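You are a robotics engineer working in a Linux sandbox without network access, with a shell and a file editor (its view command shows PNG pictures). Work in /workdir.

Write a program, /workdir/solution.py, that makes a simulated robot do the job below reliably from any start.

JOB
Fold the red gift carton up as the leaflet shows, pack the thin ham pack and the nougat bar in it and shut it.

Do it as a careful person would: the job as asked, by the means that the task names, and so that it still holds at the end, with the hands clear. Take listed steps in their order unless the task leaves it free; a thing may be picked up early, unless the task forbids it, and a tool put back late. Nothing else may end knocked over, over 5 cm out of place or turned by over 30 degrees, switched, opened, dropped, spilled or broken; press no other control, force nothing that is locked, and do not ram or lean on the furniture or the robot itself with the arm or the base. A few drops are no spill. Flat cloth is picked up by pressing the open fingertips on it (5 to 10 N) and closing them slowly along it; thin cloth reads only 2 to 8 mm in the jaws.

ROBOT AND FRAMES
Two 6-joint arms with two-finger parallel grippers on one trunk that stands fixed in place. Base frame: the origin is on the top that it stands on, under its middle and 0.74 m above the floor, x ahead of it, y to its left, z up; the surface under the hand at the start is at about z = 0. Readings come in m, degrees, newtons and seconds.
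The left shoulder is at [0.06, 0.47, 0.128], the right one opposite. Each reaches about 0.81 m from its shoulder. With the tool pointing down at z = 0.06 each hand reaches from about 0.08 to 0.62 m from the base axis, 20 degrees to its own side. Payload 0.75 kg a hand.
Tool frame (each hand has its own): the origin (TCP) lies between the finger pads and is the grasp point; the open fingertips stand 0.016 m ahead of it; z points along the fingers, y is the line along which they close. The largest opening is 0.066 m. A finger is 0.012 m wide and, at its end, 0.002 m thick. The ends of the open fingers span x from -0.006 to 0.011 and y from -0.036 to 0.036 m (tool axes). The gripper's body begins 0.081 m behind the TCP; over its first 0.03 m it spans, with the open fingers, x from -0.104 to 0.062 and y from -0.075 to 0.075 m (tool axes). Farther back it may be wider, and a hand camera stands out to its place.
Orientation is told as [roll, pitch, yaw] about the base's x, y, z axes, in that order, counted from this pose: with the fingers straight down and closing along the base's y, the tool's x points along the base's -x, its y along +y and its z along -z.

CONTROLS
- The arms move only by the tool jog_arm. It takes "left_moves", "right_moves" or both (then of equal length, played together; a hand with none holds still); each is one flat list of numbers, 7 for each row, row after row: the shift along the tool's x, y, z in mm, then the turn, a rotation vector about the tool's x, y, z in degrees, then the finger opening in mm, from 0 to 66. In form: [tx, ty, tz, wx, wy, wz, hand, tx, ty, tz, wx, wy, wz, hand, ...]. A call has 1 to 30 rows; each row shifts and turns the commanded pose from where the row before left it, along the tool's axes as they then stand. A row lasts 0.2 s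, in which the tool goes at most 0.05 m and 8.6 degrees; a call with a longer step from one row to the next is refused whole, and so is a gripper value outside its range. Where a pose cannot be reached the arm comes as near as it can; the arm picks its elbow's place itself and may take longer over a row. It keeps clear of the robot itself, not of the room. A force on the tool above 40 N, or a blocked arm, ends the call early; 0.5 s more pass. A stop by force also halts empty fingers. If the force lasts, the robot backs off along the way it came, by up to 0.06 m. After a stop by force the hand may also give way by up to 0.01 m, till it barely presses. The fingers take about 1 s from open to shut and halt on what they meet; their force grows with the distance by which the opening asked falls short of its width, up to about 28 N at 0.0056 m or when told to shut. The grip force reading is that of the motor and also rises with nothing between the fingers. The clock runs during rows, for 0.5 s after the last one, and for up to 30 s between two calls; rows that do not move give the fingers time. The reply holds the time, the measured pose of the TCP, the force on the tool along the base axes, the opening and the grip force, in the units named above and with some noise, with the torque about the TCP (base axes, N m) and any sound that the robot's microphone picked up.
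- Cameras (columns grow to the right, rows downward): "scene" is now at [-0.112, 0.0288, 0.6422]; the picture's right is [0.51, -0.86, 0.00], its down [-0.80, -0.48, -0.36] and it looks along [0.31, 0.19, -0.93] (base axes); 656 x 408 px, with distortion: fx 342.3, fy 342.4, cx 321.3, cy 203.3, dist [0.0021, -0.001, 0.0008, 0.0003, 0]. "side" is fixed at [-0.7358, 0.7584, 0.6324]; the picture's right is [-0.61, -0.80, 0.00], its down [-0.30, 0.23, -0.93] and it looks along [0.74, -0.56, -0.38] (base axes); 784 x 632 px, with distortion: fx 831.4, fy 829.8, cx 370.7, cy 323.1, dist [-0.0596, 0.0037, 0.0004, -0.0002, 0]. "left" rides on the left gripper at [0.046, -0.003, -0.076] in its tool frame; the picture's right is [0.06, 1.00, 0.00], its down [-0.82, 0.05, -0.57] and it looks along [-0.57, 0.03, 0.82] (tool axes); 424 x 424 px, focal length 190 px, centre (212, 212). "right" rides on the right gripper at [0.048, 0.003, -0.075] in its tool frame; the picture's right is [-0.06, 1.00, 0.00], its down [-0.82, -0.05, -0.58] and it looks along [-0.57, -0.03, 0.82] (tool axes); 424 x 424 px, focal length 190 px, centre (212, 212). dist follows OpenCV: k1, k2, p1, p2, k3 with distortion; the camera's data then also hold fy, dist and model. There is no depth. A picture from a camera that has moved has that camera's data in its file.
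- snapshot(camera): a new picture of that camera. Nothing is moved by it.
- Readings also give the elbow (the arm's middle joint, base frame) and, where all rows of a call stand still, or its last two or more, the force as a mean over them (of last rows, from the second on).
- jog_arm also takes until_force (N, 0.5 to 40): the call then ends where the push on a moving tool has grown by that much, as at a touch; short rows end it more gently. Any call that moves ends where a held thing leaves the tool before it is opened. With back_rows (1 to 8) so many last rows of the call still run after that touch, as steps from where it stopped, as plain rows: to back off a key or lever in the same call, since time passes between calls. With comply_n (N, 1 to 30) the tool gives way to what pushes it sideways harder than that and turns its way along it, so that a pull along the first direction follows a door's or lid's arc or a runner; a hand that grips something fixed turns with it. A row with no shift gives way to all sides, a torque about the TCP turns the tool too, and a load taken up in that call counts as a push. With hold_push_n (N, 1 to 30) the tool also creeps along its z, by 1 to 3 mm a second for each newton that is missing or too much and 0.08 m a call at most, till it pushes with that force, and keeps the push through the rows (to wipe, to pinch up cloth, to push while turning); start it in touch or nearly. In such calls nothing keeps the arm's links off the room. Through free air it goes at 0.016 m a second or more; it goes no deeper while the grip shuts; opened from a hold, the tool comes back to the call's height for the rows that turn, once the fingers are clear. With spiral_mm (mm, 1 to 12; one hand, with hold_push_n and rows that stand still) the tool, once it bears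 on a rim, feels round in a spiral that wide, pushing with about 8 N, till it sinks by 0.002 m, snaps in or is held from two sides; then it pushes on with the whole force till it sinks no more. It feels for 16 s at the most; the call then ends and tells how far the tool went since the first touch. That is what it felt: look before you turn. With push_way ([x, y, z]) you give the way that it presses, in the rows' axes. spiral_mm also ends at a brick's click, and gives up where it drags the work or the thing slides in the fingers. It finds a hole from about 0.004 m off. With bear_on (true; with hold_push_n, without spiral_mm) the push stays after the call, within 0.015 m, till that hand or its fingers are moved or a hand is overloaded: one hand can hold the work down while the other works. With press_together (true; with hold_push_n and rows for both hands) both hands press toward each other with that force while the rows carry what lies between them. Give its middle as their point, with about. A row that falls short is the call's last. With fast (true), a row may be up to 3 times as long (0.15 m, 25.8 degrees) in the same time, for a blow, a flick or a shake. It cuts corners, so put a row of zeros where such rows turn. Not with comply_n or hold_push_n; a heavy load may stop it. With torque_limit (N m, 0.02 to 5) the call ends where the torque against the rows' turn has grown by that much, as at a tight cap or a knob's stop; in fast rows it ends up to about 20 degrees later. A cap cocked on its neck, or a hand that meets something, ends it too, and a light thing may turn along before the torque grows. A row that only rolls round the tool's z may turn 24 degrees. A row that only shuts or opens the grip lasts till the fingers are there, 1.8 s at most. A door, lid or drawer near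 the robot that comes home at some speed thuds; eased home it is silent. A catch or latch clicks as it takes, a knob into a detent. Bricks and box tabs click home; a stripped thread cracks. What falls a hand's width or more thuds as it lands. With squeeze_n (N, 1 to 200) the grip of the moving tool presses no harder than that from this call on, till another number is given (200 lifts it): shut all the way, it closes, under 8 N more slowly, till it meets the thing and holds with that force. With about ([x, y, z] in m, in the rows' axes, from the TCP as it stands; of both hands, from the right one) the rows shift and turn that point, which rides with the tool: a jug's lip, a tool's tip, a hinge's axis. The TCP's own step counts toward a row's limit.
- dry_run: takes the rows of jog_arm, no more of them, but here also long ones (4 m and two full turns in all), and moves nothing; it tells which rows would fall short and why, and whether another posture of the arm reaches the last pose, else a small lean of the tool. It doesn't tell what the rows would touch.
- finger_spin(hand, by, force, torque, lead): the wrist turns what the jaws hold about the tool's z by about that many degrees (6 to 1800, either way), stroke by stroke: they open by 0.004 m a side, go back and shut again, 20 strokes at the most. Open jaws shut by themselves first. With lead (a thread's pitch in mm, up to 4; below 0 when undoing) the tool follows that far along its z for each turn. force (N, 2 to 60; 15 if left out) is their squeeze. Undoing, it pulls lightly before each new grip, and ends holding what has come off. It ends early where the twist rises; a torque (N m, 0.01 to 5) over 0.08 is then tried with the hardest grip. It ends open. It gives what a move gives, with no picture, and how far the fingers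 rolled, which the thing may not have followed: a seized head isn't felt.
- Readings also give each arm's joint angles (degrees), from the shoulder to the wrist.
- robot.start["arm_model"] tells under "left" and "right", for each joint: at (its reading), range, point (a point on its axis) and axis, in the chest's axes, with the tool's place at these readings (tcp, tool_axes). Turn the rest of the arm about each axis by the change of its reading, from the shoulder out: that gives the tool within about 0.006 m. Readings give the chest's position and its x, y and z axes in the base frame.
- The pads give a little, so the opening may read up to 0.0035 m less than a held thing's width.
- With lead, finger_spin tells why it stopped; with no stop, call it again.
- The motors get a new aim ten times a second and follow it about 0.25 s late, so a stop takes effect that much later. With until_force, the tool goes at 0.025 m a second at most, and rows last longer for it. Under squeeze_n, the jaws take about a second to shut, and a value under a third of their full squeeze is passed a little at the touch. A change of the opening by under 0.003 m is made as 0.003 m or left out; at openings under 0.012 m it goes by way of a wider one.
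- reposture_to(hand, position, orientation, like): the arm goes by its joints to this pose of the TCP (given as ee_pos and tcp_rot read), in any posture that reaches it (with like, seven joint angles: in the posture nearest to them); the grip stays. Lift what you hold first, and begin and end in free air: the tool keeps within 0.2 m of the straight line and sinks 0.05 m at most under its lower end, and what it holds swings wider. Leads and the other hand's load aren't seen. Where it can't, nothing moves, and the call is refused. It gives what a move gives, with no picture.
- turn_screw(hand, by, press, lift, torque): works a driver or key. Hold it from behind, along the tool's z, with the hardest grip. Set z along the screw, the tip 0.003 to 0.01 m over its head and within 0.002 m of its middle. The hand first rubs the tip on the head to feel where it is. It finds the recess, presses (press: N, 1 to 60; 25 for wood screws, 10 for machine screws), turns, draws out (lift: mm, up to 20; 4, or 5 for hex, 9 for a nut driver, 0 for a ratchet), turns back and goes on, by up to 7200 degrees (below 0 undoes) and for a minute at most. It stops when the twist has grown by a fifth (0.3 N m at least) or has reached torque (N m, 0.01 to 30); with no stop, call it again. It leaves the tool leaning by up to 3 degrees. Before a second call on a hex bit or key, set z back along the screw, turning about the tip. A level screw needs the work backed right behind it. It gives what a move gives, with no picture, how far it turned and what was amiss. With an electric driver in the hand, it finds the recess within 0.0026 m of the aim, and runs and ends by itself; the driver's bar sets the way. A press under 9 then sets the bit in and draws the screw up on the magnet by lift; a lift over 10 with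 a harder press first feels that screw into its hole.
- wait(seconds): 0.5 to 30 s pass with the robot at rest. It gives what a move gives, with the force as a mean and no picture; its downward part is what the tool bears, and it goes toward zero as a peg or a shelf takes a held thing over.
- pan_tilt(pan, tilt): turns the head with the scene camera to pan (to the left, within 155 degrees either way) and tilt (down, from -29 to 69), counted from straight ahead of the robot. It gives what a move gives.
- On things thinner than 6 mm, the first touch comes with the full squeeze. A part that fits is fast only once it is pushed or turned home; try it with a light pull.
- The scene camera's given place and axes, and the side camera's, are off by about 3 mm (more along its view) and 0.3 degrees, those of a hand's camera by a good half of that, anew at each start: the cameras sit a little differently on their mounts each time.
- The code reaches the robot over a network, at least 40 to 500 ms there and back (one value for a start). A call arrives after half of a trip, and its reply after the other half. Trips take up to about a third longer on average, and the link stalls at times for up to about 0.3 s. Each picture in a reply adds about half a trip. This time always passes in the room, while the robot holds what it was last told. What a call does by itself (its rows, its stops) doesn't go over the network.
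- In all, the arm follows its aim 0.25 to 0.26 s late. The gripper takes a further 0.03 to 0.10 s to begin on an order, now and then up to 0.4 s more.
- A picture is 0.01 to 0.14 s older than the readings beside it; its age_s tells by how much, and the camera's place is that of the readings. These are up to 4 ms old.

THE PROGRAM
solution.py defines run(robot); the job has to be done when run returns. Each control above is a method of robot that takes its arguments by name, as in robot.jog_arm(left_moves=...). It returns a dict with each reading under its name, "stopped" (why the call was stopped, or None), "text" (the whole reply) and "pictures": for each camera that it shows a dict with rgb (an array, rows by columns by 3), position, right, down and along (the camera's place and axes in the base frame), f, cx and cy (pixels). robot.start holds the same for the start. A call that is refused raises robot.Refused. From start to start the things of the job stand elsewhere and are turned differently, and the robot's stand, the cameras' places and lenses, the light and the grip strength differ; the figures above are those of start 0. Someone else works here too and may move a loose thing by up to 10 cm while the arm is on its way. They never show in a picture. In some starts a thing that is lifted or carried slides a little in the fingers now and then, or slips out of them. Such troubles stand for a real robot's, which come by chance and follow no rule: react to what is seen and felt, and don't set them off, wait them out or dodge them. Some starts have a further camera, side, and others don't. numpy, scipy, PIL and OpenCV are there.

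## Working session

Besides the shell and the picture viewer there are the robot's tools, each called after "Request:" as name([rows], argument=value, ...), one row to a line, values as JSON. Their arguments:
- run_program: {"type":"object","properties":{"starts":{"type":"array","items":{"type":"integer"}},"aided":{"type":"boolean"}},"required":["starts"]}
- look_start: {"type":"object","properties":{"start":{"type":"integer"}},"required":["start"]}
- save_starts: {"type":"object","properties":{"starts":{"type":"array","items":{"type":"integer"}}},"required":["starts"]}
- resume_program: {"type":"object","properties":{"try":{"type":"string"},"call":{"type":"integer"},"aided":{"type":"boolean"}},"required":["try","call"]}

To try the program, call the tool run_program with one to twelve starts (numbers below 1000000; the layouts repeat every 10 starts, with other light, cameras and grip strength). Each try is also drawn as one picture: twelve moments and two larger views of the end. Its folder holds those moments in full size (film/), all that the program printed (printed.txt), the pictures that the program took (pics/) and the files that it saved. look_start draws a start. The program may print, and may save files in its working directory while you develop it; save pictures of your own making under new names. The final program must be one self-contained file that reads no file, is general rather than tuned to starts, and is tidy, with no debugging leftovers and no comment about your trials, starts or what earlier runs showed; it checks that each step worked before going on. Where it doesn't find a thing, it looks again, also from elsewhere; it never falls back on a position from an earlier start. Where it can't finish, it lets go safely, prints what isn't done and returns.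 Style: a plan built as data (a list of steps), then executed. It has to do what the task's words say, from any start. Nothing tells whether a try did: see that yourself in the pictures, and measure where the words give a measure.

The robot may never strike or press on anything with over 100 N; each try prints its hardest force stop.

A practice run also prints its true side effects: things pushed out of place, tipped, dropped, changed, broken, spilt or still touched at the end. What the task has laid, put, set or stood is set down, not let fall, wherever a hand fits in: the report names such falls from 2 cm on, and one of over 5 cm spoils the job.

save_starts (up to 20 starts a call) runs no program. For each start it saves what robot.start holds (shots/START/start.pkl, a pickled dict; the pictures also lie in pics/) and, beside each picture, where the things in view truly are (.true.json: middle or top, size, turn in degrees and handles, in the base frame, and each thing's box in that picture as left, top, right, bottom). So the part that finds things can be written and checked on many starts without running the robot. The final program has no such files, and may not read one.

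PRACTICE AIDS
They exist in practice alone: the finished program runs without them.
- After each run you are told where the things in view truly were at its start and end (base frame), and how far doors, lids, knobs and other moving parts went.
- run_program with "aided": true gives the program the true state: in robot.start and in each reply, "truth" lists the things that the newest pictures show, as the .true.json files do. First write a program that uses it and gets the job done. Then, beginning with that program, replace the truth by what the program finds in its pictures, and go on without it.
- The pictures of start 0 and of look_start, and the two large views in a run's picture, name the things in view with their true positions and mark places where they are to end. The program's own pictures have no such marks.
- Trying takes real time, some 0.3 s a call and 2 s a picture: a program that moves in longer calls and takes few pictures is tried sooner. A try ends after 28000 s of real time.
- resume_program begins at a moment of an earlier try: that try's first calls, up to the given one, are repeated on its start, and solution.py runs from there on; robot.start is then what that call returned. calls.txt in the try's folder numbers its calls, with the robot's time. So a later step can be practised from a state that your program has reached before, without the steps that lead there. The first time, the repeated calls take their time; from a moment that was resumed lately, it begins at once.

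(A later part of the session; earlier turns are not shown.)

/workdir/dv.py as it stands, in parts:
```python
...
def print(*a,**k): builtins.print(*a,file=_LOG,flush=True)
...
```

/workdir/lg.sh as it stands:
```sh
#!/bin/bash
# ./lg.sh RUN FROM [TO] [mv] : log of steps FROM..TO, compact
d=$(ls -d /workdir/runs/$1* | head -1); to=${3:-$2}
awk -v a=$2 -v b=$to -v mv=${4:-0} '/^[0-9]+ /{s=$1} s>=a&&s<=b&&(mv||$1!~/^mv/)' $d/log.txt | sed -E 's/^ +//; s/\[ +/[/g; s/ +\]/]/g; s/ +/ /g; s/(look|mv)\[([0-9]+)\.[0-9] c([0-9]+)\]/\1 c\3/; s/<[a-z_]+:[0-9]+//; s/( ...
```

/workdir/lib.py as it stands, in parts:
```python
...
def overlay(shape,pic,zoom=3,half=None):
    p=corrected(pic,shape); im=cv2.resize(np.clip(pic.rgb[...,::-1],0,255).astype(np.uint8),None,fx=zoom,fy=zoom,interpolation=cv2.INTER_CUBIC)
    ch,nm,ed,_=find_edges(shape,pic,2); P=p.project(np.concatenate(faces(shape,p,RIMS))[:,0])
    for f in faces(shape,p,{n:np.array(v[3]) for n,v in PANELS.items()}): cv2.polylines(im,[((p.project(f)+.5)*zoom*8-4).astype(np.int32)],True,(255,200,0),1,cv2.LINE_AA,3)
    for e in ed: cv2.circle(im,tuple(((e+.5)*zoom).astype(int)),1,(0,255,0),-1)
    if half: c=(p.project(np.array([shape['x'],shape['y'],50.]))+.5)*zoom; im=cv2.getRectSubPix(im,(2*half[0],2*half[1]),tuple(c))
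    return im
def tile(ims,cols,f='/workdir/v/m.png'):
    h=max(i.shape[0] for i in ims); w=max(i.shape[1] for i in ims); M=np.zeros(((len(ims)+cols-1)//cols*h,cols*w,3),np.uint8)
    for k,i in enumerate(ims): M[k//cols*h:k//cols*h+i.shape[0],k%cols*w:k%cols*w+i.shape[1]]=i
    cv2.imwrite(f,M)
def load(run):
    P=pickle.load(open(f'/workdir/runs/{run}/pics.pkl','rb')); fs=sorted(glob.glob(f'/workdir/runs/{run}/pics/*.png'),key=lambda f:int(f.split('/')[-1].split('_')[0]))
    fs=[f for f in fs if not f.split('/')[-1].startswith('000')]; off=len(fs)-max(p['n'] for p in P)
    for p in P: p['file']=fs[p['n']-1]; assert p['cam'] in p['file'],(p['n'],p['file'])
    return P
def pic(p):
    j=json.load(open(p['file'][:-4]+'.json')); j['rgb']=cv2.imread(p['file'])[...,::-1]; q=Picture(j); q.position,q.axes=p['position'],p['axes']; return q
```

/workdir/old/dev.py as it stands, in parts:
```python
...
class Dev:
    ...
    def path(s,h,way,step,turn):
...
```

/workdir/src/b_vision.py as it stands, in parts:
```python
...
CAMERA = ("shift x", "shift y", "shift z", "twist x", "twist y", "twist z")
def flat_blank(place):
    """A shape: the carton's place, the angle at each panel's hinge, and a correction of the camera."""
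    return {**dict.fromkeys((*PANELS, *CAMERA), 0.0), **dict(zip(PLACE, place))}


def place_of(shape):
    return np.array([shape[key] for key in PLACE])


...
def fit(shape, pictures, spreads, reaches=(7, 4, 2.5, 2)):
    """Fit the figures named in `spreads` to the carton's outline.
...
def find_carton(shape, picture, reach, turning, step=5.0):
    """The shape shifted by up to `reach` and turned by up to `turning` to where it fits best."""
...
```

```bash
cd /workdir && ./lg.sh 054_start32 0 1 | head -40; echo; ./lg.sh 054_start30 21 23; echo; ./lg.sh 054_start35 21 23; echo; ./lg.sh 054_start34 21 23
```

```text
0 find the blank [0.0 c0 cpu0]
1 calibrate roughly [11.5 c6 cpu1]
look c7 calibrate:795 err[-6.4 2 -0.2] n285/0.99 
look c29 calibrate:798 err[-6.3 2 -0.2] n284/0.99 
Attempt 1 to calibrate roughly failed: too few steady views of the blank.
look c34 calibrate:795 err[-6.3 2 -0.2] n283/0.98 
look c57 calibrate:798 err[-6.5 2 -0.2] n284/0.99 
Attempt 2 to calibrate roughly failed: too few steady views of the blank.
look c62 calibrate:795 err[-6.4 2 -0.2] n286/0.99 
look c84 calibrate:798 err[-6.3 2.1 -0.2] n285/0.98 
Attempt 3 to calibrate roughly failed: too few steady views of the blank.
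look c89 calibrate:795 err[-6.4 1.9 -0.2] n287/0.99 
look c112 calibrate:798 err[-6.3 1.9 -0.2] n286/0.99 
Attempt 4 to calibrate roughly failed: too few steady views of the blank.
NOT DONE from calibrate roughly

21 pack the ham [946.4 c362 cpu23]
look c366 pack:1372 err[-1.3 -1 -0] n210/0.95 ~B:88 ~lid:-31 tuck=53
find[c367] locate:856 ham pack r520 0.89 at[88 256 -90] err[5.1 -7.9 1]
find[c369] look_down_at:885 ham pack r60 0.77 at[88 256 -90] err[5.1 -7.9 1]
find[c369] look_down_at:886 ham pack r8 0.80 at[90 255 -90] err[6.1 -5.9 1]
find[c373] look_down_at:885 ham pack r60 0.80 at[90 255 -90] err[6.1 -5.9 1]
find[c373] look_down_at:886 ham pack r8 0.79 at[90 255 -90] err[6.1 -5.9 1]
look c377 pack:1382 err[-1.6 -1.2 -0.2] n203/0.94 ~B:88 ~lid:-31 
find[c379] offset_of:1348 ham pack r(60, 10) 0.60 at[310.8 -8.9 -89.2] err[3.9 -0.2 -0.2]
find[c383] offset_of:1348 ham pack r(60, 24) 0.82 at[312.3 -5.9 -89.2] err[3.9 -1.7 0.8]
22 pack the nougat [996.6 c385 cpu25]
look c388 pack:1372 err[-1.3 -1.1 0.1] n209/0.96 ~B:88 ~lid:-32 moved[-2 -1 1]
find[c389] locate:856 nougat bar r520 0.91 at[92 -256 90] err[-1 -1 0]
find[c391] look_down_at:885 nougat bar r60 0.86 at[92 -252 90] err[3 -1 0]
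find[c391] look_down_at:886 nougat bar r8 0.91 at[91 -254 90] err[1 0 0]
find[c395] look_down_at:885 nougat bar r60 0.85 at[91 -254 90] err[1 0 0]
find[c395] look_down_at:886 nougat bar r8 0.87 at[91 -254 90] err[1 0 0]
look c399 pack:1382 err[-1.5 -1.3 0] n206/0.96 ~B:88 ~lid:-31 
find[c401] offset_of:1348 nougat bar r(60, 10) 0.74 at[305.7 -6.6 91] err[2.4 1.3 0]
find[c405] offset_of:1348 nougat bar r(60, 24) 0.93 at[308.6 -5.1 91] err[3 2.3 0]
23 shut the lid [1034.2 c407 cpu27]
look c410 hold:1088 err[-1.4 -1.1 0.1] n203/0.97 ~B:88 ~lid:-32 
look c413 hold:1101 err[-3.6 0.9 2] n197/0.87 ~B:88 ~lid:-30 tilt=2
look c430 check_fold:1108 err[-2.5 -0.5 1.1] n117/0.84 ~B:92 ~lid:92 B=92 lid=92 tuck=88 Lw=135 Rt=92 Ri=87 Rw=89 moved[-1.1 -4 -2]
DONE 1107.6 {'B': 92, 'Lo': 90, 'Ro': 90, 'F': 90, 'Lfe': 90, 'Rfe': 89, 'lid': 92, 'Rbe': 91, 'Rt': 92, 'Ri': 87, 'tuck': 88, 'Lbe': 89, 'Lt': 95, 'Li': 84, 'Lw': 135, '

21 pack the ham [1109.1 c408 cpu27]
look c412 pack:1372 err[2.5 2.6 -1.3] n196/0.92 ~B:89 ~lid:-31 tuck=52
find[c413] locate:856 ham pack r520 0.84 at[92 256 90] err[2.9 -5.1 -1]
find[c415] look_down_at:885 ham pack r60 0.80 at[92 256 90] err[2.9 -5.1 -1]
find[c415] look_down_at:886 ham pack r8 0.80 at[91 256 90] err[2.9 -4.1 -1]
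find[c419] look_down_at:885 ham pack r60 0.81 at[91 256 90] err[2.9 -4.1 -1]
find[c419] look_down_at:886 ham pack r8 0.81 at[90 256 90] err[2.9 -3.1 -1]
look c423 pack:1382 err[2.4 2.8 -1.3] n202/0.94 ~B:88 ~lid:-31 
find[c425] offset_of:1348 ham pack r(60, 10) 0.62 at[327 -6.7 91.7] err[2.2 -2.1 -1.3]
find[c429] offset_of:1348 ham pack r(60, 24) 0.82 at[328.3 -2.2 91.7] err[3.8 -1.5 -0.3]
22 pack the nougat [1164.0 c431 cpu29]
look c434 pack:1372 err[3.1 2.8 -1.1] n198/0.91 ~B:88 ~lid:-32 moved[-2 -0.9 0]
find[c435] locate:856 nougat bar r520 0.90 at[88 -256 90] err[1.1 3 -1]
find[c437] look_down_at:885 nougat bar r60 0.88 at[88 -256 90] err[1.1 3 -1]
find[c437] look_down_at:886 nougat bar r8 0.91 at[90 -257 90] err[0 1 -1]
find[c441] look_down_at:885 nougat bar r60 0.86 at[90 -257 90] err[0 1 -1]
find[c441] look_down_at:886 nougat bar r8 0.89 at[90 -256 90] err[1 1 -1]
look c445 pack:1382 err[3.3 2.7 -1] n201/0.91 ~B:88 ~lid:-32 
find[c447] offset_of:1348 nougat bar r(60, 10) 0.78 at[324.4 -2.7 92] err[-2.8 -2.3 -0]
find[c451] offset_of:1348 nougat bar r(60, 24) 0.90 at[328.9 -2.6 92] err[-2.6 -1.8 -0]
23 shut the lid [1205.5 c453 cpu31]
look c456 hold:1088 err[3.1 2.5 -1.2] n205/0.95 ~B:88 ~lid:-32 
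look c459 hold:1101 err[3.6 2.9 -0.9] n201/0.95 ~B:88 ~lid:-31 
look c476 check_fold:1108 err[2.4 2.8 -1.2] n133/0.92 ~B:91 ~lid:92 B=92 lid=92 tuck=88 Lw=159 Rw=88
DONE 1282.8 {'B': 92, 'Lo': 90, 'Ro': 89, 'F': 88, 'Lfe': 90, 'Rfe': 89, 'lid': 92, 'Rbe': 89, 'Rt': 95, 'Ri': 86, 'tuck': 88, 'Lbe': 89, 'Lt': 95, 'Li': 84, 'Lw': 159, '

21 pack the ham [1229.2 c443 cpu24]
look c447 pack:1372 err[-3.4 5.6 0.5] n180/0.87 ~B:89 ~lid:-29 tuck=49
find[c448] locate:856 ham pack r520 0.80 at[260 524 -90] err[0.7 -5 -3]
find[c451] look_down_at:885 ham pack r60 0.79 at[264 524 -90] err[0.9 -1.1 -3]
find[c451] look_down_at:886 ham pack r8 0.83 at[266 524.1 -86] err[0.9 0.9 1]
find[c455] look_down_at:885 ham pack r60 0.75 at[266 524.1 -90] err[0.9 0.9 -3]
find[c455] look_down_at:886 ham pack r8 0.77 at[266 524.1 -86] err[0.9 0.9 1]
look c459 pack:1382 err[-3.1 5.6 0.4] n177/0.86 ~B:89 ~lid:-30 
find[c462] offset_of:1348 ham pack r(60, 10) 0.59 at[314 -13.5 93.4] err[9.3 -3.5 0.4]
find[c466] offset_of:1348 ham pack r(60, 24) 0.84 at[321.4 -13.1 93.4] err[9.9 -3.6 2.4]
22 pack the nougat [1287.9 c468 cpu26]
look c471 pack:1372 err[-3.1 5.1 0.9] n196/0.92 ~B:91 ~lid:-29 tuck=69 moved[-4.6 -10.8 -2]
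find[c472] locate:856 nougat bar r520 0.89 at[88 -252 90] err[2 -7 0]
find[c474] look_down_at:885 nougat bar r60 0.88 at[88 -252 90] err[2 -7 0]
find[c474] look_down_at:886 nougat bar r8 0.91 at[88 -253 90] err[1 -7 0]
find[c478] look_down_at:885 nougat bar r60 0.87 at[88 -253 90] err[1 -7 0]
find[c478] look_down_at:886 nougat bar r8 0.89 at[88 -253 90] err[1 -7 0]
look c482 pack:1382 err[-3.2 4.9 1.1] n153/0.87 ~B:100 ~lid:-121 
find[c484] offset_of:1348 nougat bar r(60, 10) 0.75 at[296.9 -11.3 92.1] err[3.6 -3.1 0.1]
find[c488] offset_of:1348 nougat bar r(60, 24) 0.77 at[296.8 -8.3 92.1] err[3.5 -4.9 0.1]
23 shut the lid [1326.7 c490 cpu30]
look c493 hold:1088 err[-4.6 4.6 0.4] n146/0.76 ~B:-4 ~lid:-30 tuck=75 moved[2 -0 1]
look c496 hold:1101 err[-2.7 5.2 0.5] n66/0.34 ~B:-3 ~lid:-32 Li=84
look c513 check_fold:1108 err[-4.5 5.6 1.1] n125/0.95 ~B:91 ~lid:92 B=92 lid=92 tuck=88 moved[1.9 -2.1 -3]
DONE 1402.3 {'B': 92, 'Lo': 90, 'Ro': 89, 'F': 90, 'Lfe': 89, 'Rfe': 89, 'lid': 92, 'Lt': 94, 'Rbe': 89, 'Rt': 94, 'Ri': 86, 'tuck': 88, 'Lbe': 89, 'Li': 84, 'Lw': 92, 'R
```

```bash
cd /workdir && cat lib.py crop.py; ls runs/054_start32/pics | head -50
```

```text
import pickle,json,sys,time,glob,os
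for f_ in sorted(glob.glob('/workdir/src/[ab]_*.py')): exec(compile(open(f_).read(),f_,'exec'))
np.set_printoptions(precision=1,suppress=True,linewidth=200)
def shot(n):
    T={}
    for c in ('scene','left','right','side'):
        try:
            for t in json.load(open(f'/workdir/shots/{n}/pics/000_{c}.true.json'))['things']: T[t['name']]=t
        except FileNotFoundError: pass
    return pickle.load(open(f'/workdir/shots/{n}/start.pkl','rb')),T
def tplace(t): return np.array([t['centre'][0]*1000,t['centre'][1]*1000,t['yaw']])
def diff(a,b): d=a-b; d[2]=wrap(d[2]); return d
def overlay(shape,pic,zoom=3,half=None):
    p=corrected(pic,shape); im=cv2.resize(np.clip(pic.rgb[...,::-1],0,255).astype(np.uint8),None,fx=zoom,fy=zoom,interpolation=cv2.INTER_CUBIC)
    ch,nm,ed,_=find_edges(shape,pic,2); P=p.project(np.concatenate(faces(shape,p,RIMS))[:,0])
    for f in faces(shape,p,{n:np.array(v[3]) for n,v in PANELS.items()}): cv2.polylines(im,[((p.project(f)+.5)*zoom*8-4).astype(np.int32)],True,(255,200,0),1,cv2.LINE_AA,3)
    for e in ed: cv2.circle(im,tuple(((e+.5)*zoom).astype(int)),1,(0,255,0),-1)
    if half: c=(p.project(np.array([shape['x'],shape['y'],50.]))+.5)*zoom; im=cv2.getRectSubPix(im,(2*half[0],2*half[1]),tuple(c))
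    return im
def tile(ims,cols,f='/workdir/v/m.png'):
    h=max(i.shape[0] for i in ims); w=max(i.shape[1] for i in ims); M=np.zeros(((len(ims)+cols-1)//cols*h,cols*w,3),np.uint8)
    for k,i in enumerate(ims): M[k//cols*h:k//cols*h+i.shape[0],k%cols*w:k%cols*w+i.shape[1]]=i
    cv2.imwrite(f,M)
def load(run):
    P=pickle.load(open(f'/workdir/runs/{run}/pics.pkl','rb')); fs=sorted(glob.glob(f'/workdir/runs/{run}/pics/*.png'),key=lambda f:int(f.split('/')[-1].split('_')[0]))
    fs=[f for f in fs if not f.split('/')[-1].startswith('000')]; off=len(fs)-max(p['n'] for p in P)
    for p in P: p['file']=fs[p['n']-1]; assert p['cam'] in p['file'],(p['n'],p['file'])
    return P
def pic(p):
    j=json.load(open(p['file'][:-4]+'.json')); j['rgb']=cv2.imread(p['file'])[...,::-1]; q=Picture(j); q.position,q.axes=p['position'],p['axes']; return q
import cv2,sys,numpy as np,glob,json
"python crop.py run cam cols scale [first last]  -> v/m.png : crops round the carton"
run=sys.argv[1]; cam=sys.argv[2]; cols=int(sys.argv[3]); sc=float(sys.argv[4])
fs=sorted(glob.glob(f'runs/{run}*/pics/*_{cam}.png'),key=lambda f:int(f.split('/')[-1].split('_')[0]))
sel=sys.argv[5:]
if len(sel)==2 and int(sel[1])>int(sel[0]): fs=fs[int(sel[0]):int(sel[1])]
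elif sel: fs=[fs[int(i)] for i in sel]
ims=[]
for f in fs:
    im=cv2.imread(f); j=json.load(open(f[:-4]+'.json'))
    if cam in('scene','side'):
        p=np.array([.315,0,.05])-j['position']; z=p@j['along']; u=j['cx']+j['f']*(p@j['right'])/z; v=j['cy']+j['f']*(p@j['down'])/z; w=int(j['f']*.2/z); h=int(w*.68)
        im=cv2.getRectSubPix(im,(2*w,2*h),(u,v))
    im=cv2.resize(im,None,fx=sc,fy=sc,interpolation=cv2.INTER_CUBIC); cv2.putText(im,f.split('/')[-1],(4,14),0,.45,(0,255,255),1); ims.append(im)
h=max(i.shape[0] for i in ims); w=max(i.shape[1] for i in ims); M=np.zeros(((len(ims)+cols-1)//cols*h,cols*w,3),np.uint8)
for k,i in enumerate(ims): M[k//cols*h:k//cols*h+i.shape[0],k%cols*w:k%cols*w+i.shape[1]]=i
cv2.imwrite('v/m.png',M); print(M.shape,len(fs))
000_left.json
000_left.png
000_right.json
000_right.png
000_scene.json
000_scene.png
000_side.json
000_side.png
007_scene.json
007_scene.png
008_scene.json
008_scene.png
011_left.json
011_left.png
013_left.json
013_left.png
021_right.json
021_right.png
024_right.json
024_right.png
027_right.json
027_right.png
030_right.json
030_right.png
034_right.json
034_right.png
039_scene.json
039_scene.png
040_scene.json
040_scene.png
046_scene.json
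046_scene.png
049_left.json
049_left.png
051_left.json
051_left.png
059_right.json
059_right.png
061_right.json
061_right.png
064_right.json
064_right.png
066_right.json
066_right.png
070_right.json
070_right.png
075_scene.json
075_scene.png
076_scene.json
076_scene.png
```

```bash
cd /workdir && cat > /tmp/t.py <<'E'
from lib import *
exec(open('src/c_cell.py').read().split('class Cell')[0])
P=load('054_start32'); ims=[]
for p in P[:10]:
    q=pic(p)
    if p['cam']=='scene': continue
    blank=flat_blank(place_of(p['shape']))
    shape,points,share=fit(find_carton(blank,q,70,10),[q],dict(zip(CAMERA,(15,15,15,4,4,4))),(20,12,7,4,2.5,2))
    print(p['cam'],points,round(share,2),np.array([shape[k] for k in CAMERA]))
    ims.append(overlay(shape,q,1))
tile(ims,4)
E
python - < /tmp/t.py
```

```text
left 113 0.74 [  7.6 -13.3  -2.6   1.3   0.3  -0.9]
left 1 0.02 [-0.9 -4.2  1.3 -0.9  0.5  1. ]
right 166 0.94 [28.8  0.5 -1.9  0.1  3.2  4.8]
right 189 0.9 [32.8 -2.6 -0.9  0.2  3.4  3.8]
right 236 0.86 [ 34.8 -51.3   3.3   1.6   2.6   2.2]
right 240 0.96 [ 11.4 -22.6   5.1   1.8   2.3   2.3]
right 242 0.97 [15.2  5.1 -0.7  0.1  2.7 -0.3]
```

View /workdir/v/m.png

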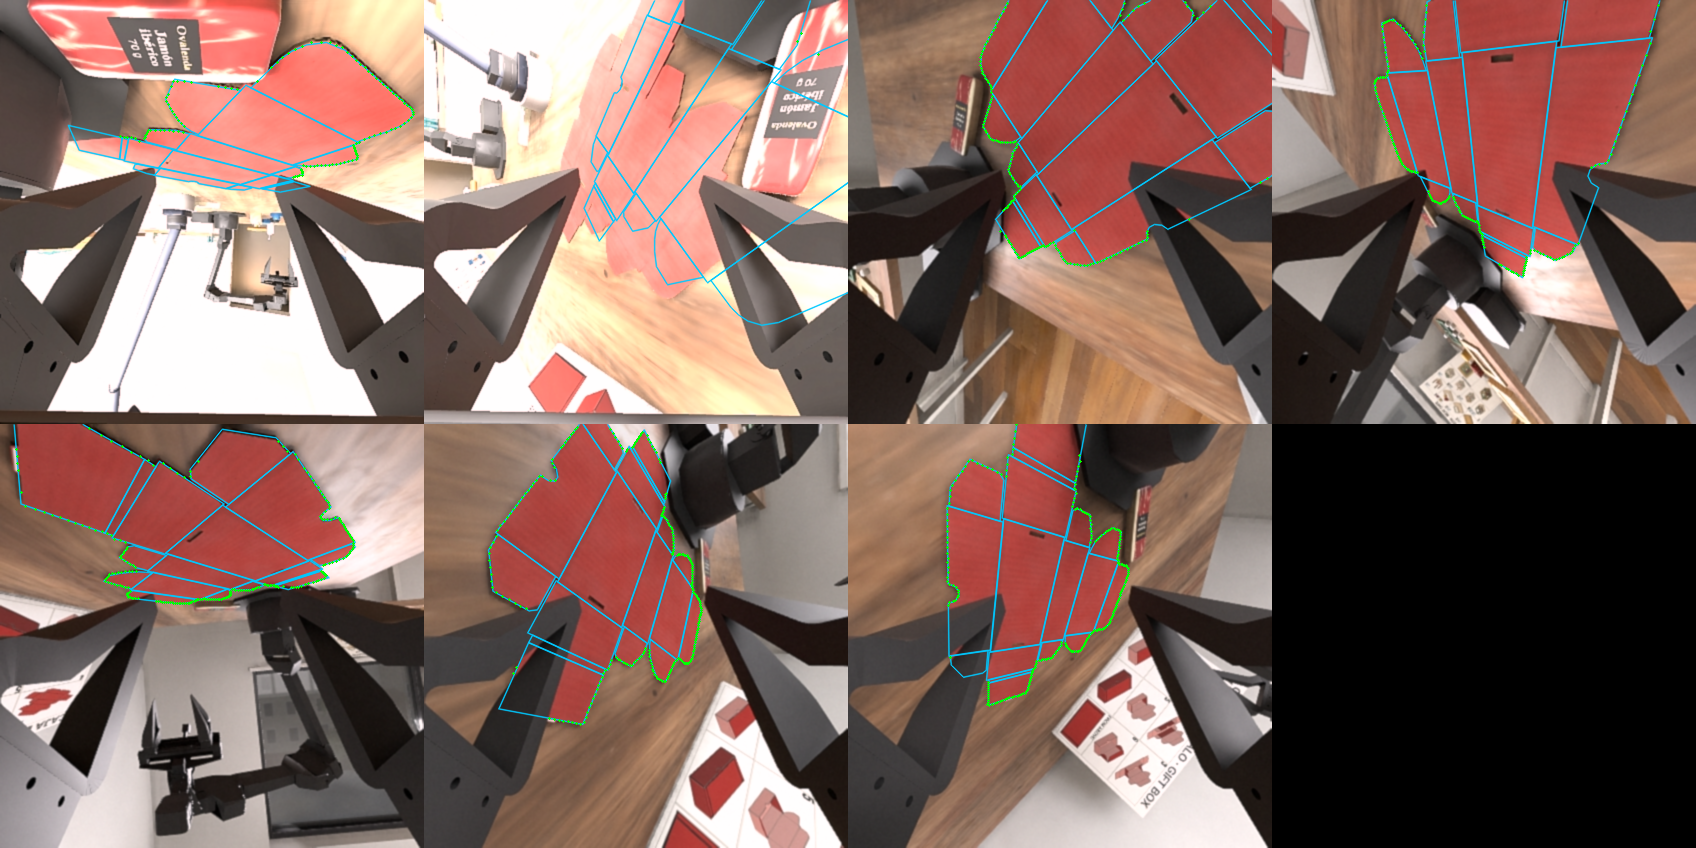

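```bash
cd /workdir && cat > /tmp/t.py <<'E'
from lib import *
import matplotlib; matplotlib.use('Agg'); import matplotlib.pyplot as plt
P=load('054_start32')
fig,ax=plt.subplots(2,4,figsize=(18,9))
for k,p in enumerate([P[0],P[2],P[3],P[5]]):
    im=cv2.imread(p['file'])[...,::-1].astype(float); q=pic(p); ax[0,k].imshow(im/255)
    r,g,b=np.moveaxis(im,-1,0); m=(r>1.05*g)&(r>40)
    ax[1,k].scatter(g[m][::7],(b/g)[m][::7],c=(r/g)[m][::7],s=1,cmap='jet',vmin=1,vmax=3); ax[1,k].set_ylim(.5,1.3); ax[1,k].grid()
plt.tight_layout(); plt.savefig('v/m.png',dpi=90)
E
python - < /tmp/t.py
```

```text
Traceback (most recent call last):
  File "<stdin>", line 2, in <module>
ModuleNotFoundError: No module named 'matplotlib'
```

View /workdir/v/m.png

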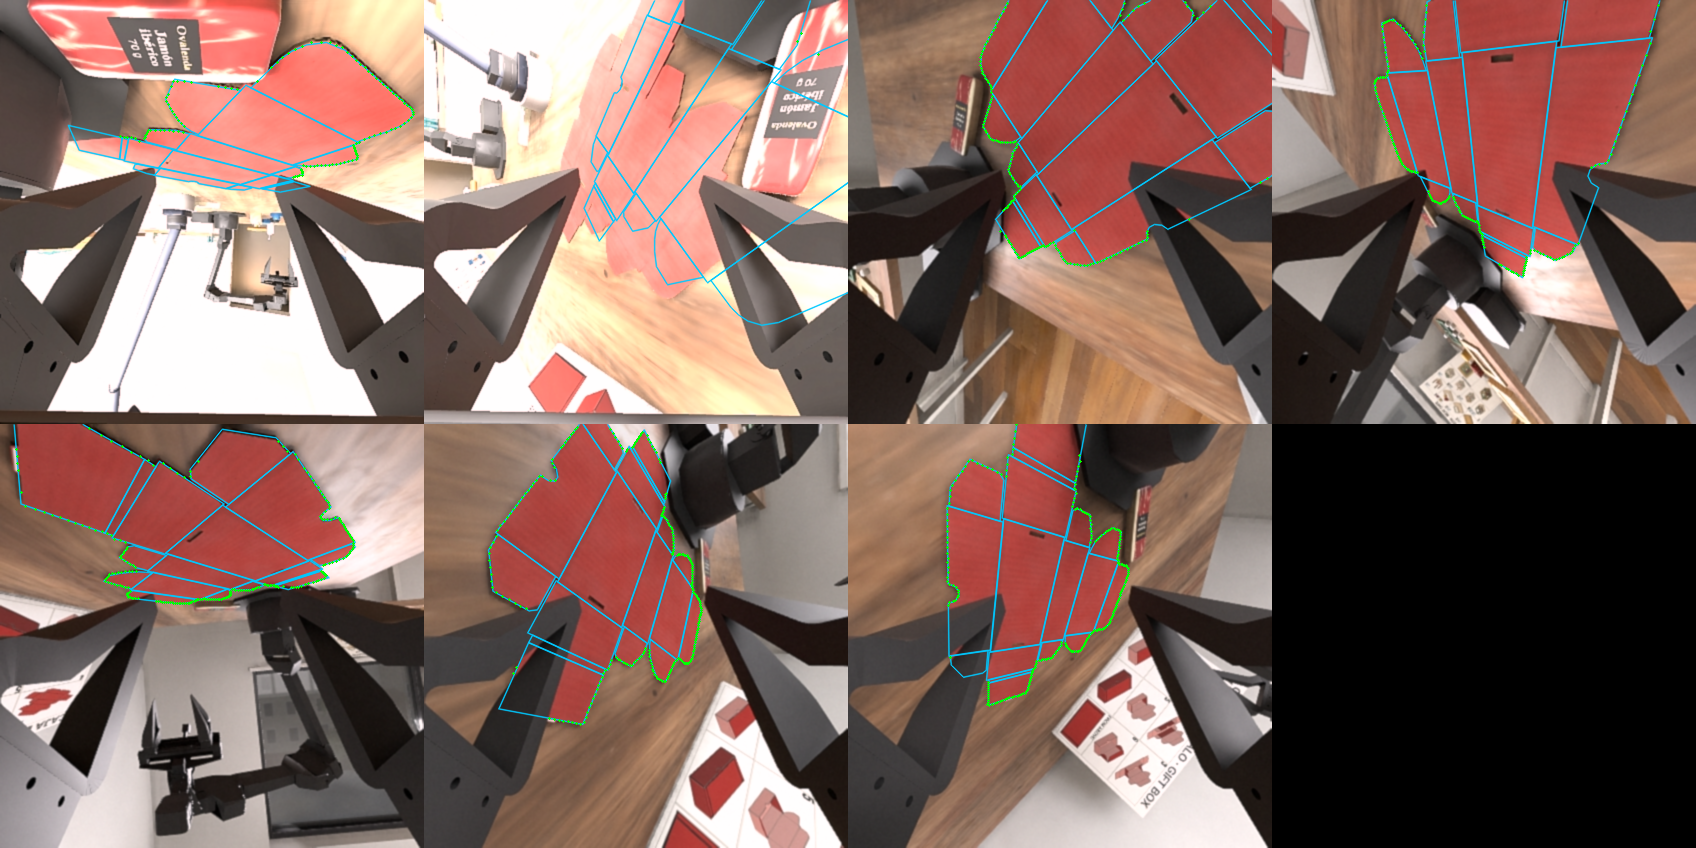

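```bash
cd /workdir && cat > /tmp/t.py <<'E'
from lib import *
P=load('054_start32')
for k,pts in ((2,[(300,100),(220,110),(380,30),(390,170),(120,110),(330,190)]),(3,[(160,130),(200,60),(250,110),(270,180),(230,250),(330,280),(200,330),(100,230),(300,90)]),(5,[(200,100),(120,150),(330,250),(20,150),(200,262)])):
    im=cv2.GaussianBlur(cv2.imread(P[k]['file'])[...,::-1].astype(np.float32),(0,0),2)
    print(k,[tuple(int(v) for v in im[y,x]) for x,y in pts])
ims=[cv2.imread(P[0]['file'])]+[cv2.imread(f'shots/{n}/pics/000_scene.png') for n in (2,12)]+[cv2.imread(load('054_start34')[0]['file'])]
tile(ims,2)
E
python - < /tmp/t.py
```

```text
2 [(254, 127, 115), (253, 158, 146), (254, 240, 187), (254, 250, 208), (84, 85, 81), (184, 157, 131)]
3 [(254, 197, 181), (254, 213, 197), (221, 135, 118), (254, 180, 165), (254, 169, 156), (108, 108, 105), (253, 237, 182), (97, 92, 84), (246, 203, 158)]
5 [(171, 74, 70), (176, 142, 114), (31, 28, 25), (169, 170, 166), (26, 22, 20)]
```

View /workdir/v/m.png

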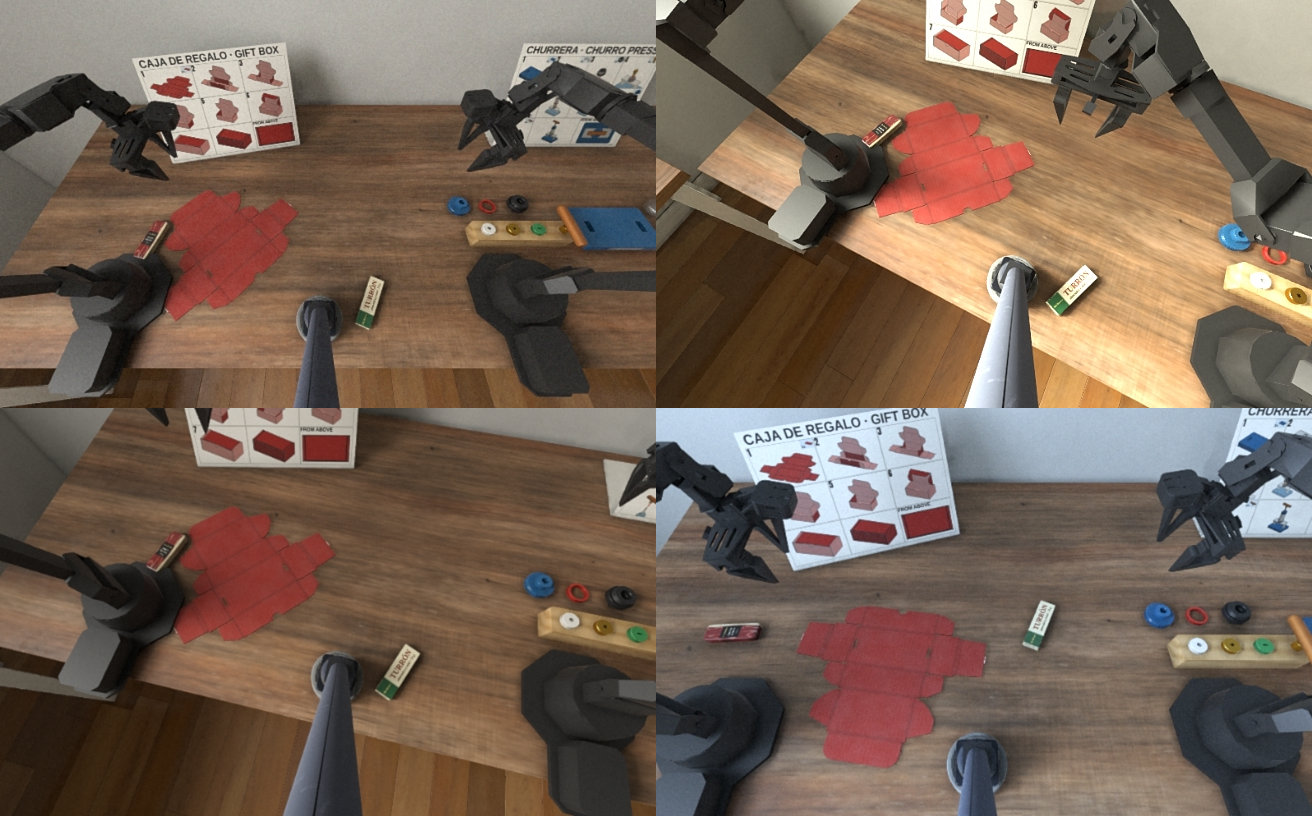

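```bash
cd /workdir && cat > /tmp/t.py <<'E'
from lib import *
for d in sorted(glob.glob('runs/05[14]_*')):
    o=d[5:]
    for cam in ('scene','left','right'):
        fs=sorted(glob.glob(d+f'/pics/*_{cam}.png'))[:14]
        v=[]
        for f in fs:
            im=cv2.imread(f)[::4,::4]; v.append((np.mean(im[...,2]>250),im.mean()))
        v=np.array(v); o+=f'  {cam} first {v[0,1]:.0f} mean {v[1:,1].mean():.0f} burnt {v[1:,0].mean():.2f}/{v[1:,0].max():.2f}'
    print(o)
tile([cv2.imread(f'runs/054_start32/pics/000_{c}.png') for c in ('left','right')],2)
E
python - < /tmp/t.py
```

```text
051_start0  scene first 102 mean 101 burnt 0.00/0.00  left first 90 mean 108 burnt 0.04/0.10  right first 91 mean 100 burnt 0.02/0.10
051_start1  scene first 97 mean 96 burnt 0.00/0.00  left first 96 mean 111 burnt 0.03/0.11  right first 125 mean 108 burnt 0.04/0.08
051_start2  scene first 116 mean 129 burnt 0.05/0.10  left first 102 mean 101 burnt 0.00/0.02  right first 118 mean 116 burnt 0.06/0.17
051_start3  scene first 108 mean 102 burnt 0.00/0.00  left first 97 mean 91 burnt 0.00/0.01  right first 100 mean 113 burnt 0.02/0.07
051_start4  scene first 92 mean 90 burnt 0.00/0.00  left first 90 mean 89 burnt 0.00/0.02  right first 96 mean 114 burnt 0.07/0.18
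051_start5  scene first 97 mean 95 burnt 0.00/0.00  left first 96 mean 107 burnt 0.04/0.10  right first 103 mean 112 burnt 0.05/0.11
051_start7  scene first 109 mean 113 burnt 0.01/0.02  left first 115 mean 116 burnt 0.03/0.07  right first 137 mean 130 burnt 0.09/0.22
051_start9  scene first 102 mean 102 burnt 0.00/0.00  left first 96 mean 85 burnt 0.00/0.00  right first 78 mean 99 burnt 0.03/0.05
054_start30  scene first 85 mean 88 burnt 0.00/0.00  left first 102 mean 110 burnt 0.03/0.08  right first 101 mean 98 burnt 0.02/0.05
054_start31  scene first 98 mean 99 burnt 0.00/0.01  left first 107 mean 87 burnt 0.01/0.06  right first 86 mean 101 burnt 0.02/0.07
054_start32  scene first 95 mean 95 burnt 0.00/0.00  left first 177 mean 169 burnt 0.50/0.53  right first 86 mean 103 burnt 0.01/0.04
054_start33  scene first 93 mean 93 burnt 0.00/0.00  left first 85 mean 79 burnt 0.00/0.00  right first 82 mean 99 burnt 0.01/0.05
054_start34  scene first 109 mean 105 burnt 0.00/0.00  left first 100 mean 88 burnt 0.00/0.01  right first 86 mean 95 burnt 0.00/0.00
054_start35  scene first 104 mean 95 burnt 0.00/0.00  left first 81 mean 98 burnt 0.01/0.04  right first 113 mean 103 burnt 0.02/0.06
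054_start36  scene first 103 mean 87 burnt 0.00/0.00  left first 77 mean 75 burnt 0.00/0.01  right first 80 mean 95 burnt 0.01/0.04
054_start37  scene first 126 mean 125 burnt 0.02/0.03  left first 101 mean 103 burnt 0.01/0.03  right first 114 mean 117 burnt 0.05/0.12
054_start38  scene first 92 mean 95 burnt 0.00/0.00  left first 92 mean 96 burnt 0.00/0.03  right first 93 mean 108 burnt 0.04/0.08
054_start39  scene first 101 mean 99 burnt 0.00/0.00  left first 88 mean 97 burnt 0.01/0.05  right first 92 mean 100 burnt 0.00/0.03
```

View /workdir/v/m.png

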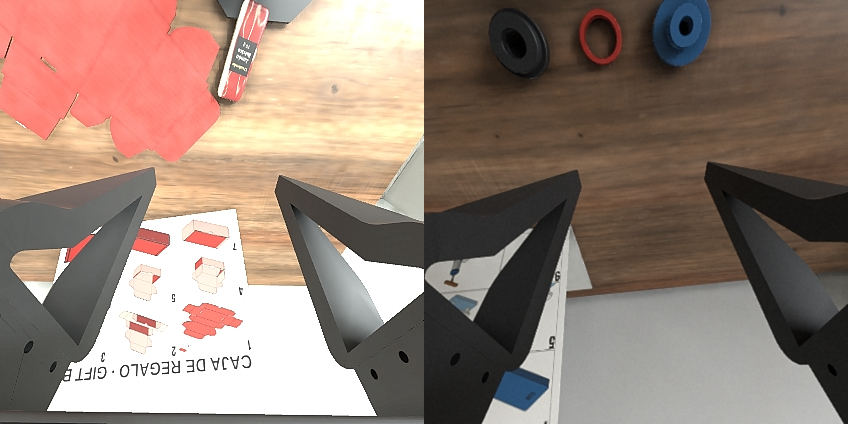

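Request:
save_starts(starts=[40,41,42,43,44,45,46,47,48,49,50,51,52,53,54,55,56,57,58,59])

```text
shots/40: start.pkl, pics/000_scene.true.json, pics/000_right.true.json, pics/000_left.true.json, pics/000_side.true.json
shots/41: start.pkl, pics/000_scene.true.json, pics/000_right.true.json, pics/000_left.true.json, pics/000_side.true.json
shots/42: start.pkl, pics/000_scene.true.json, pics/000_right.true.json, pics/000_left.true.json, pics/000_side.true.json
shots/43: start.pkl, pics/000_scene.true.json, pics/000_right.true.json, pics/000_left.true.json, pics/000_side.true.json
shots/44: start.pkl, pics/000_scene.true.json, pics/000_right.true.json, pics/000_left.true.json, pics/000_side.true.json
shots/45: start.pkl, pics/000_scene.true.json, pics/000_right.true.json, pics/000_left.true.json, pics/000_side.true.json
shots/46: start.pkl, pics/000_scene.true.json, pics/000_right.true.json, pics/000_left.true.json, pics/000_side.true.json
shots/47: start.pkl, pics/000_scene.true.json, pics/000_right.true.json, pics/000_left.true.json, pics/000_side.true.json
shots/48: start.pkl, pics/000_scene.true.json, pics/000_right.true.json, pics/000_left.true.json, pics/000_side.true.json
shots/49: start.pkl, pics/000_scene.true.json, pics/000_right.true.json, pics/000_left.true.json, pics/000_side.true.json
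shots/50: start.pkl, pics/000_scene.true.json, pics/000_right.true.json, pics/000_left.true.json, pics/000_side.true.json
shots/51: start.pkl, pics/000_scene.true.json, pics/000_right.true.json, pics/000_left.true.json, pics/000_side.true.json
shots/52: start.pkl, pics/000_scene.true.json, pics/000_right.true.json, pics/000_left.true.json, pics/000_side.true.json
shots/53: start.pkl, pics/000_scene.true.json, pics/000_right.true.json, pics/000_left.true.json, pics/000_side.true.json
shots/54: start.pkl, pics/000_scene.true.json, pics/000_right.true.json, pics/000_left.true.json, pics/000_side.true.json
shots/55: start.pkl, pics/000_scene.true.json, pics/000_right.true.json, pics/000_left.true.json, pics/000_side.true.json
shots/56: start.pkl, pics/000_scene.true.json, pics/000_right.true.json, pics/000_left.true.json, pics/000_side.true.json
shots/57: start.pkl, pics/000_scene.true.json, pics/000_right.true.json, pics/000_left.true.json, pics/000_side.true.json
shots/58: start.pkl, pics/000_scene.true.json, pics/000_right.true.json, pics/000_left.true.json, pics/000_side.true.json
shots/59: start.pkl, pics/000_scene.true.json, pics/000_right.true.json, pics/000_left.true.json, pics/000_side.true.json
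```

Request:
save_starts(starts=[60,61,62,63,64,65,66,67,68,69,70,71,72,73,74,75,76,77,78,79])

```text
shots/60: start.pkl, pics/000_scene.true.json, pics/000_right.true.json, pics/000_left.true.json, pics/000_side.true.json
shots/61: start.pkl, pics/000_scene.true.json, pics/000_right.true.json, pics/000_left.true.json, pics/000_side.true.json
shots/62: start.pkl, pics/000_scene.true.json, pics/000_right.true.json, pics/000_left.true.json, pics/000_side.true.json
shots/63: start.pkl, pics/000_scene.true.json, pics/000_right.true.json, pics/000_left.true.json, pics/000_side.true.json
shots/64: start.pkl, pics/000_scene.true.json, pics/000_right.true.json, pics/000_left.true.json, pics/000_side.true.json
shots/65: start.pkl, pics/000_scene.true.json, pics/000_right.true.json, pics/000_left.true.json, pics/000_side.true.json
shots/66: start.pkl, pics/000_scene.true.json, pics/000_right.true.json, pics/000_left.true.json, pics/000_side.true.json
shots/67: start.pkl, pics/000_scene.true.json, pics/000_right.true.json, pics/000_left.true.json, pics/000_side.true.json
shots/68: start.pkl, pics/000_scene.true.json, pics/000_right.true.json, pics/000_left.true.json, pics/000_side.true.json
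shots/69: start.pkl, pics/000_scene.true.json, pics/000_right.true.json, pics/000_left.true.json, pics/000_side.true.json
shots/70: start.pkl, pics/000_scene.true.json, pics/000_right.true.json, pics/000_left.true.json, pics/000_side.true.json
shots/71: start.pkl, pics/000_scene.true.json, pics/000_right.true.json, pics/000_left.true.json, pics/000_side.true.json
shots/72: start.pkl, pics/000_scene.true.json, pics/000_right.true.json, pics/000_left.true.json, pics/000_side.true.json
shots/73: start.pkl, pics/000_scene.true.json, pics/000_right.true.json, pics/000_left.true.json, pics/000_side.true.json
shots/74: start.pkl, pics/000_scene.true.json, pics/000_right.true.json, pics/000_left.true.json, pics/000_side.true.json
shots/75: start.pkl, pics/000_scene.true.json, pics/000_right.true.json, pics/000_left.true.json, pics/000_side.true.json
shots/76: start.pkl, pics/000_scene.true.json, pics/000_right.true.json, pics/000_left.true.json, pics/000_side.true.json
shots/77: start.pkl, pics/000_scene.true.json, pics/000_right.true.json, pics/000_left.true.json, pics/000_side.true.json
shots/78: start.pkl, pics/000_scene.true.json, pics/000_right.true.json, pics/000_left.true.json, pics/000_side.true.json
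shots/79: start.pkl, pics/000_scene.true.json, pics/000_right.true.json, pics/000_left.true.json, pics/000_side.true.json
```

Request:
save_starts(starts=[80,81,82,83,84,85,86,87,88,89,90,91,92,93,94,95,96,97,98,99])

```text
shots/80: start.pkl, pics/000_scene.true.json, pics/000_right.true.json, pics/000_left.true.json, pics/000_side.true.json
shots/81: start.pkl, pics/000_scene.true.json, pics/000_right.true.json, pics/000_left.true.json, pics/000_side.true.json
shots/82: start.pkl, pics/000_scene.true.json, pics/000_right.true.json, pics/000_left.true.json, pics/000_side.true.json
shots/83: start.pkl, pics/000_scene.true.json, pics/000_right.true.json, pics/000_left.true.json, pics/000_side.true.json
shots/84: start.pkl, pics/000_scene.true.json, pics/000_right.true.json, pics/000_left.true.json, pics/000_side.true.json
shots/85: start.pkl, pics/000_scene.true.json, pics/000_right.true.json, pics/000_left.true.json, pics/000_side.true.json
shots/86: start.pkl, pics/000_scene.true.json, pics/000_right.true.json, pics/000_left.true.json, pics/000_side.true.json
shots/87: start.pkl, pics/000_scene.true.json, pics/000_right.true.json, pics/000_left.true.json, pics/000_side.true.json
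shots/88: start.pkl, pics/000_scene.true.json, pics/000_right.true.json, pics/000_left.true.json, pics/000_side.true.json
shots/89: start.pkl, pics/000_scene.true.json, pics/000_right.true.json, pics/000_left.true.json, pics/000_side.true.json
shots/90: start.pkl, pics/000_scene.true.json, pics/000_right.true.json, pics/000_left.true.json, pics/000_side.true.json
shots/91: start.pkl, pics/000_scene.true.json, pics/000_right.true.json, pics/000_left.true.json, pics/000_side.true.json
shots/92: start.pkl, pics/000_scene.true.json, pics/000_right.true.json, pics/000_left.true.json, pics/000_side.true.json
shots/93: start.pkl, pics/000_scene.true.json, pics/000_right.true.json, pics/000_left.true.json, pics/000_side.true.json
shots/94: start.pkl, pics/000_scene.true.json, pics/000_right.true.json, pics/000_left.true.json, pics/000_side.true.json
shots/95: start.pkl, pics/000_scene.true.json, pics/000_right.true.json, pics/000_left.true.json, pics/000_side.true.json
shots/96: start.pkl, pics/000_scene.true.json, pics/000_right.true.json, pics/000_left.true.json, pics/000_side.true.json
shots/97: start.pkl, pics/000_scene.true.json, pics/000_right.true.json, pics/000_left.true.json, pics/000_side.true.json
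shots/98: start.pkl, pics/000_scene.true.json, pics/000_right.true.json, pics/000_left.true.json, pics/000_side.true.json
shots/99: start.pkl, pics/000_scene.true.json, pics/000_right.true.json, pics/000_left.true.json, pics/000_side.true.json
```

```bash
cd /workdir && cat > /tmp/t.py <<'E'
from lib import *
R=[]
for n in sorted(int(os.path.basename(d)) for d in glob.glob('shots/*')):
    for cam in ('scene','left','right'):
        im=cv2.imread(f'shots/{n}/pics/000_{cam}.png').astype(np.float32); g=im[...,1]
        b,g,r=np.moveaxis(cv2.GaussianBlur(im,(0,0),1),-1,0); red=(r-g)/(r+g+10); w=(red>.07)&(red<.22)&(g>50)&(r<240)
        noise=np.median(np.abs(im[...,1]-cv2.GaussianBlur(im[...,1],(0,0),1)))
        R.append((n,cam,im.mean(),np.mean(im[...,2]>250),np.median(r[w]/g[w]),np.median(b[w]/g[w]),noise,w.mean()))
for cam in ('scene','left','right'):
    A=[r for r in R if r[1]==cam]
    for k,name in ((2,'mean'),(3,'burnt'),(4,'r/g'),(5,'b/g'),(6,'noise'),(7,'wood')):
        S=sorted(A,key=lambda r:r[k]); print(cam,name,[(r[0],round(float(r[k]),2)) for r in S[:3]],round(float(S[len(S)//2][k]),2),[(r[0],round(float(r[k]),2)) for r in S[-5:]])
pickle.dump(R,open('/tmp/R.pkl','wb'))
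E
python - < /tmp/t.py
```

```text
scene mean [(61, 77.12), (12, 77.96), (49, 81.95)] 96.36 [(98, 112.89), (2, 115.89), (92, 117.03), (63, 124.91), (6, 130.91)]
scene burnt [(11, 0.0), (12, 0.0), (13, 0.0)] 0.0 [(6, 0.03), (92, 0.03), (83, 0.04), (2, 0.07), (63, 0.11)]
scene r/g [(96, 1.21), (6, 1.21), (87, 1.21)] 1.32 [(81, 1.39), (93, 1.4), (70, 1.4), (0, 1.41), (5, 1.42)]
scene b/g [(63, 0.68), (76, 0.68), (41, 0.68)] 0.75 [(66, 0.8), (95, 0.82), (69, 0.83), (3, 0.83), (6, 0.83)]
scene noise [(44, 0.66), (59, 0.69), (86, 0.7)] 1.16 [(55, 1.69), (83, 1.7), (7, 1.72), (19, 1.74), (92, 1.87)]
scene wood [(61, 0.3), (99, 0.36), (59, 0.36)] 0.51 [(10, 0.66), (43, 0.67), (83, 0.67), (0, 0.68), (41, 0.69)]
left mean [(69, 73.41), (70, 74.14), (81, 75.74)] 94.29 [(54, 111.39), (85, 111.62), (18, 113.29), (60, 114.68), (7, 115.49)]
left burnt [(0, 0.0), (1, 0.0), (2, 0.0)] 0.0 [(44, 0.06), (86, 0.07), (85, 0.07), (60, 0.07), (50, 0.08)]
left r/g [(95, 1.19), (61, 1.2), (53, 1.21)] 1.3 [(50, 1.36), (81, 1.38), (59, 1.39), (68, 1.39), (73, 1.39)]
left b/g [(2, 0.7), (52, 0.7), (41, 0.7)] 0.77 [(6, 0.82), (61, 0.83), (95, 0.84), (3, 0.84), (69, 1.09)]
left noise [(69, 0.5), (57, 0.53), (17, 0.56)] 0.89 [(53, 1.46), (3, 1.48), (10, 1.49), (41, 1.51), (9, 1.58)]
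left wood [(69, 0.01), (95, 0.2), (53, 0.25)] 0.35 [(44, 0.4), (94, 0.4), (60, 0.41), (50, 0.41), (18, 0.42)]
right mean [(93, 69.07), (57, 70.32), (94, 75.24)] 94.29 [(6, 123.69), (52, 124.06), (1, 125.28), (50, 133.02), (7, 136.31)]
right burnt [(0, 0.0), (3, 0.0), (9, 0.0)] 0.0 [(52, 0.06), (89, 0.07), (17, 0.07), (7, 0.09), (50, 0.11)]
right r/g [(10, 1.2), (74, 1.21), (96, 1.22)] 1.31 [(68, 1.4), (18, 1.41), (46, 1.41), (93, 1.42), (60, 1.45)]
right b/g [(52, 0.68), (93, 0.69), (76, 0.69)] 0.76 [(69, 0.82), (3, 0.82), (96, 0.82), (6, 0.83), (80, 0.84)]
right noise [(0, 0.54), (53, 0.56), (3, 0.57)] 0.83 [(58, 1.42), (87, 1.44), (56, 1.47), (88, 1.52), (75, 1.54)]
right wood [(80, 0.31), (50, 0.32), (40, 0.33)] 0.46 [(59, 0.5), (73, 0.5), (98, 0.5), (18, 0.51), (41, 0.51)]
```

```bash
cd /workdir && cat > /tmp/t.py <<'E'
from lib import *
tile([cv2.resize(cv2.imread(f'shots/{n}/pics/000_{c}.png'),None,fx=.7,fy=.7,interpolation=cv2.INTER_AREA) for n,c in ((63,'scene'),(6,'scene'),(61,'scene'),(69,'left'),(95,'left'),(69,'scene'))],3)
E
python - < /tmp/t.py
```

```text
(no output)
```

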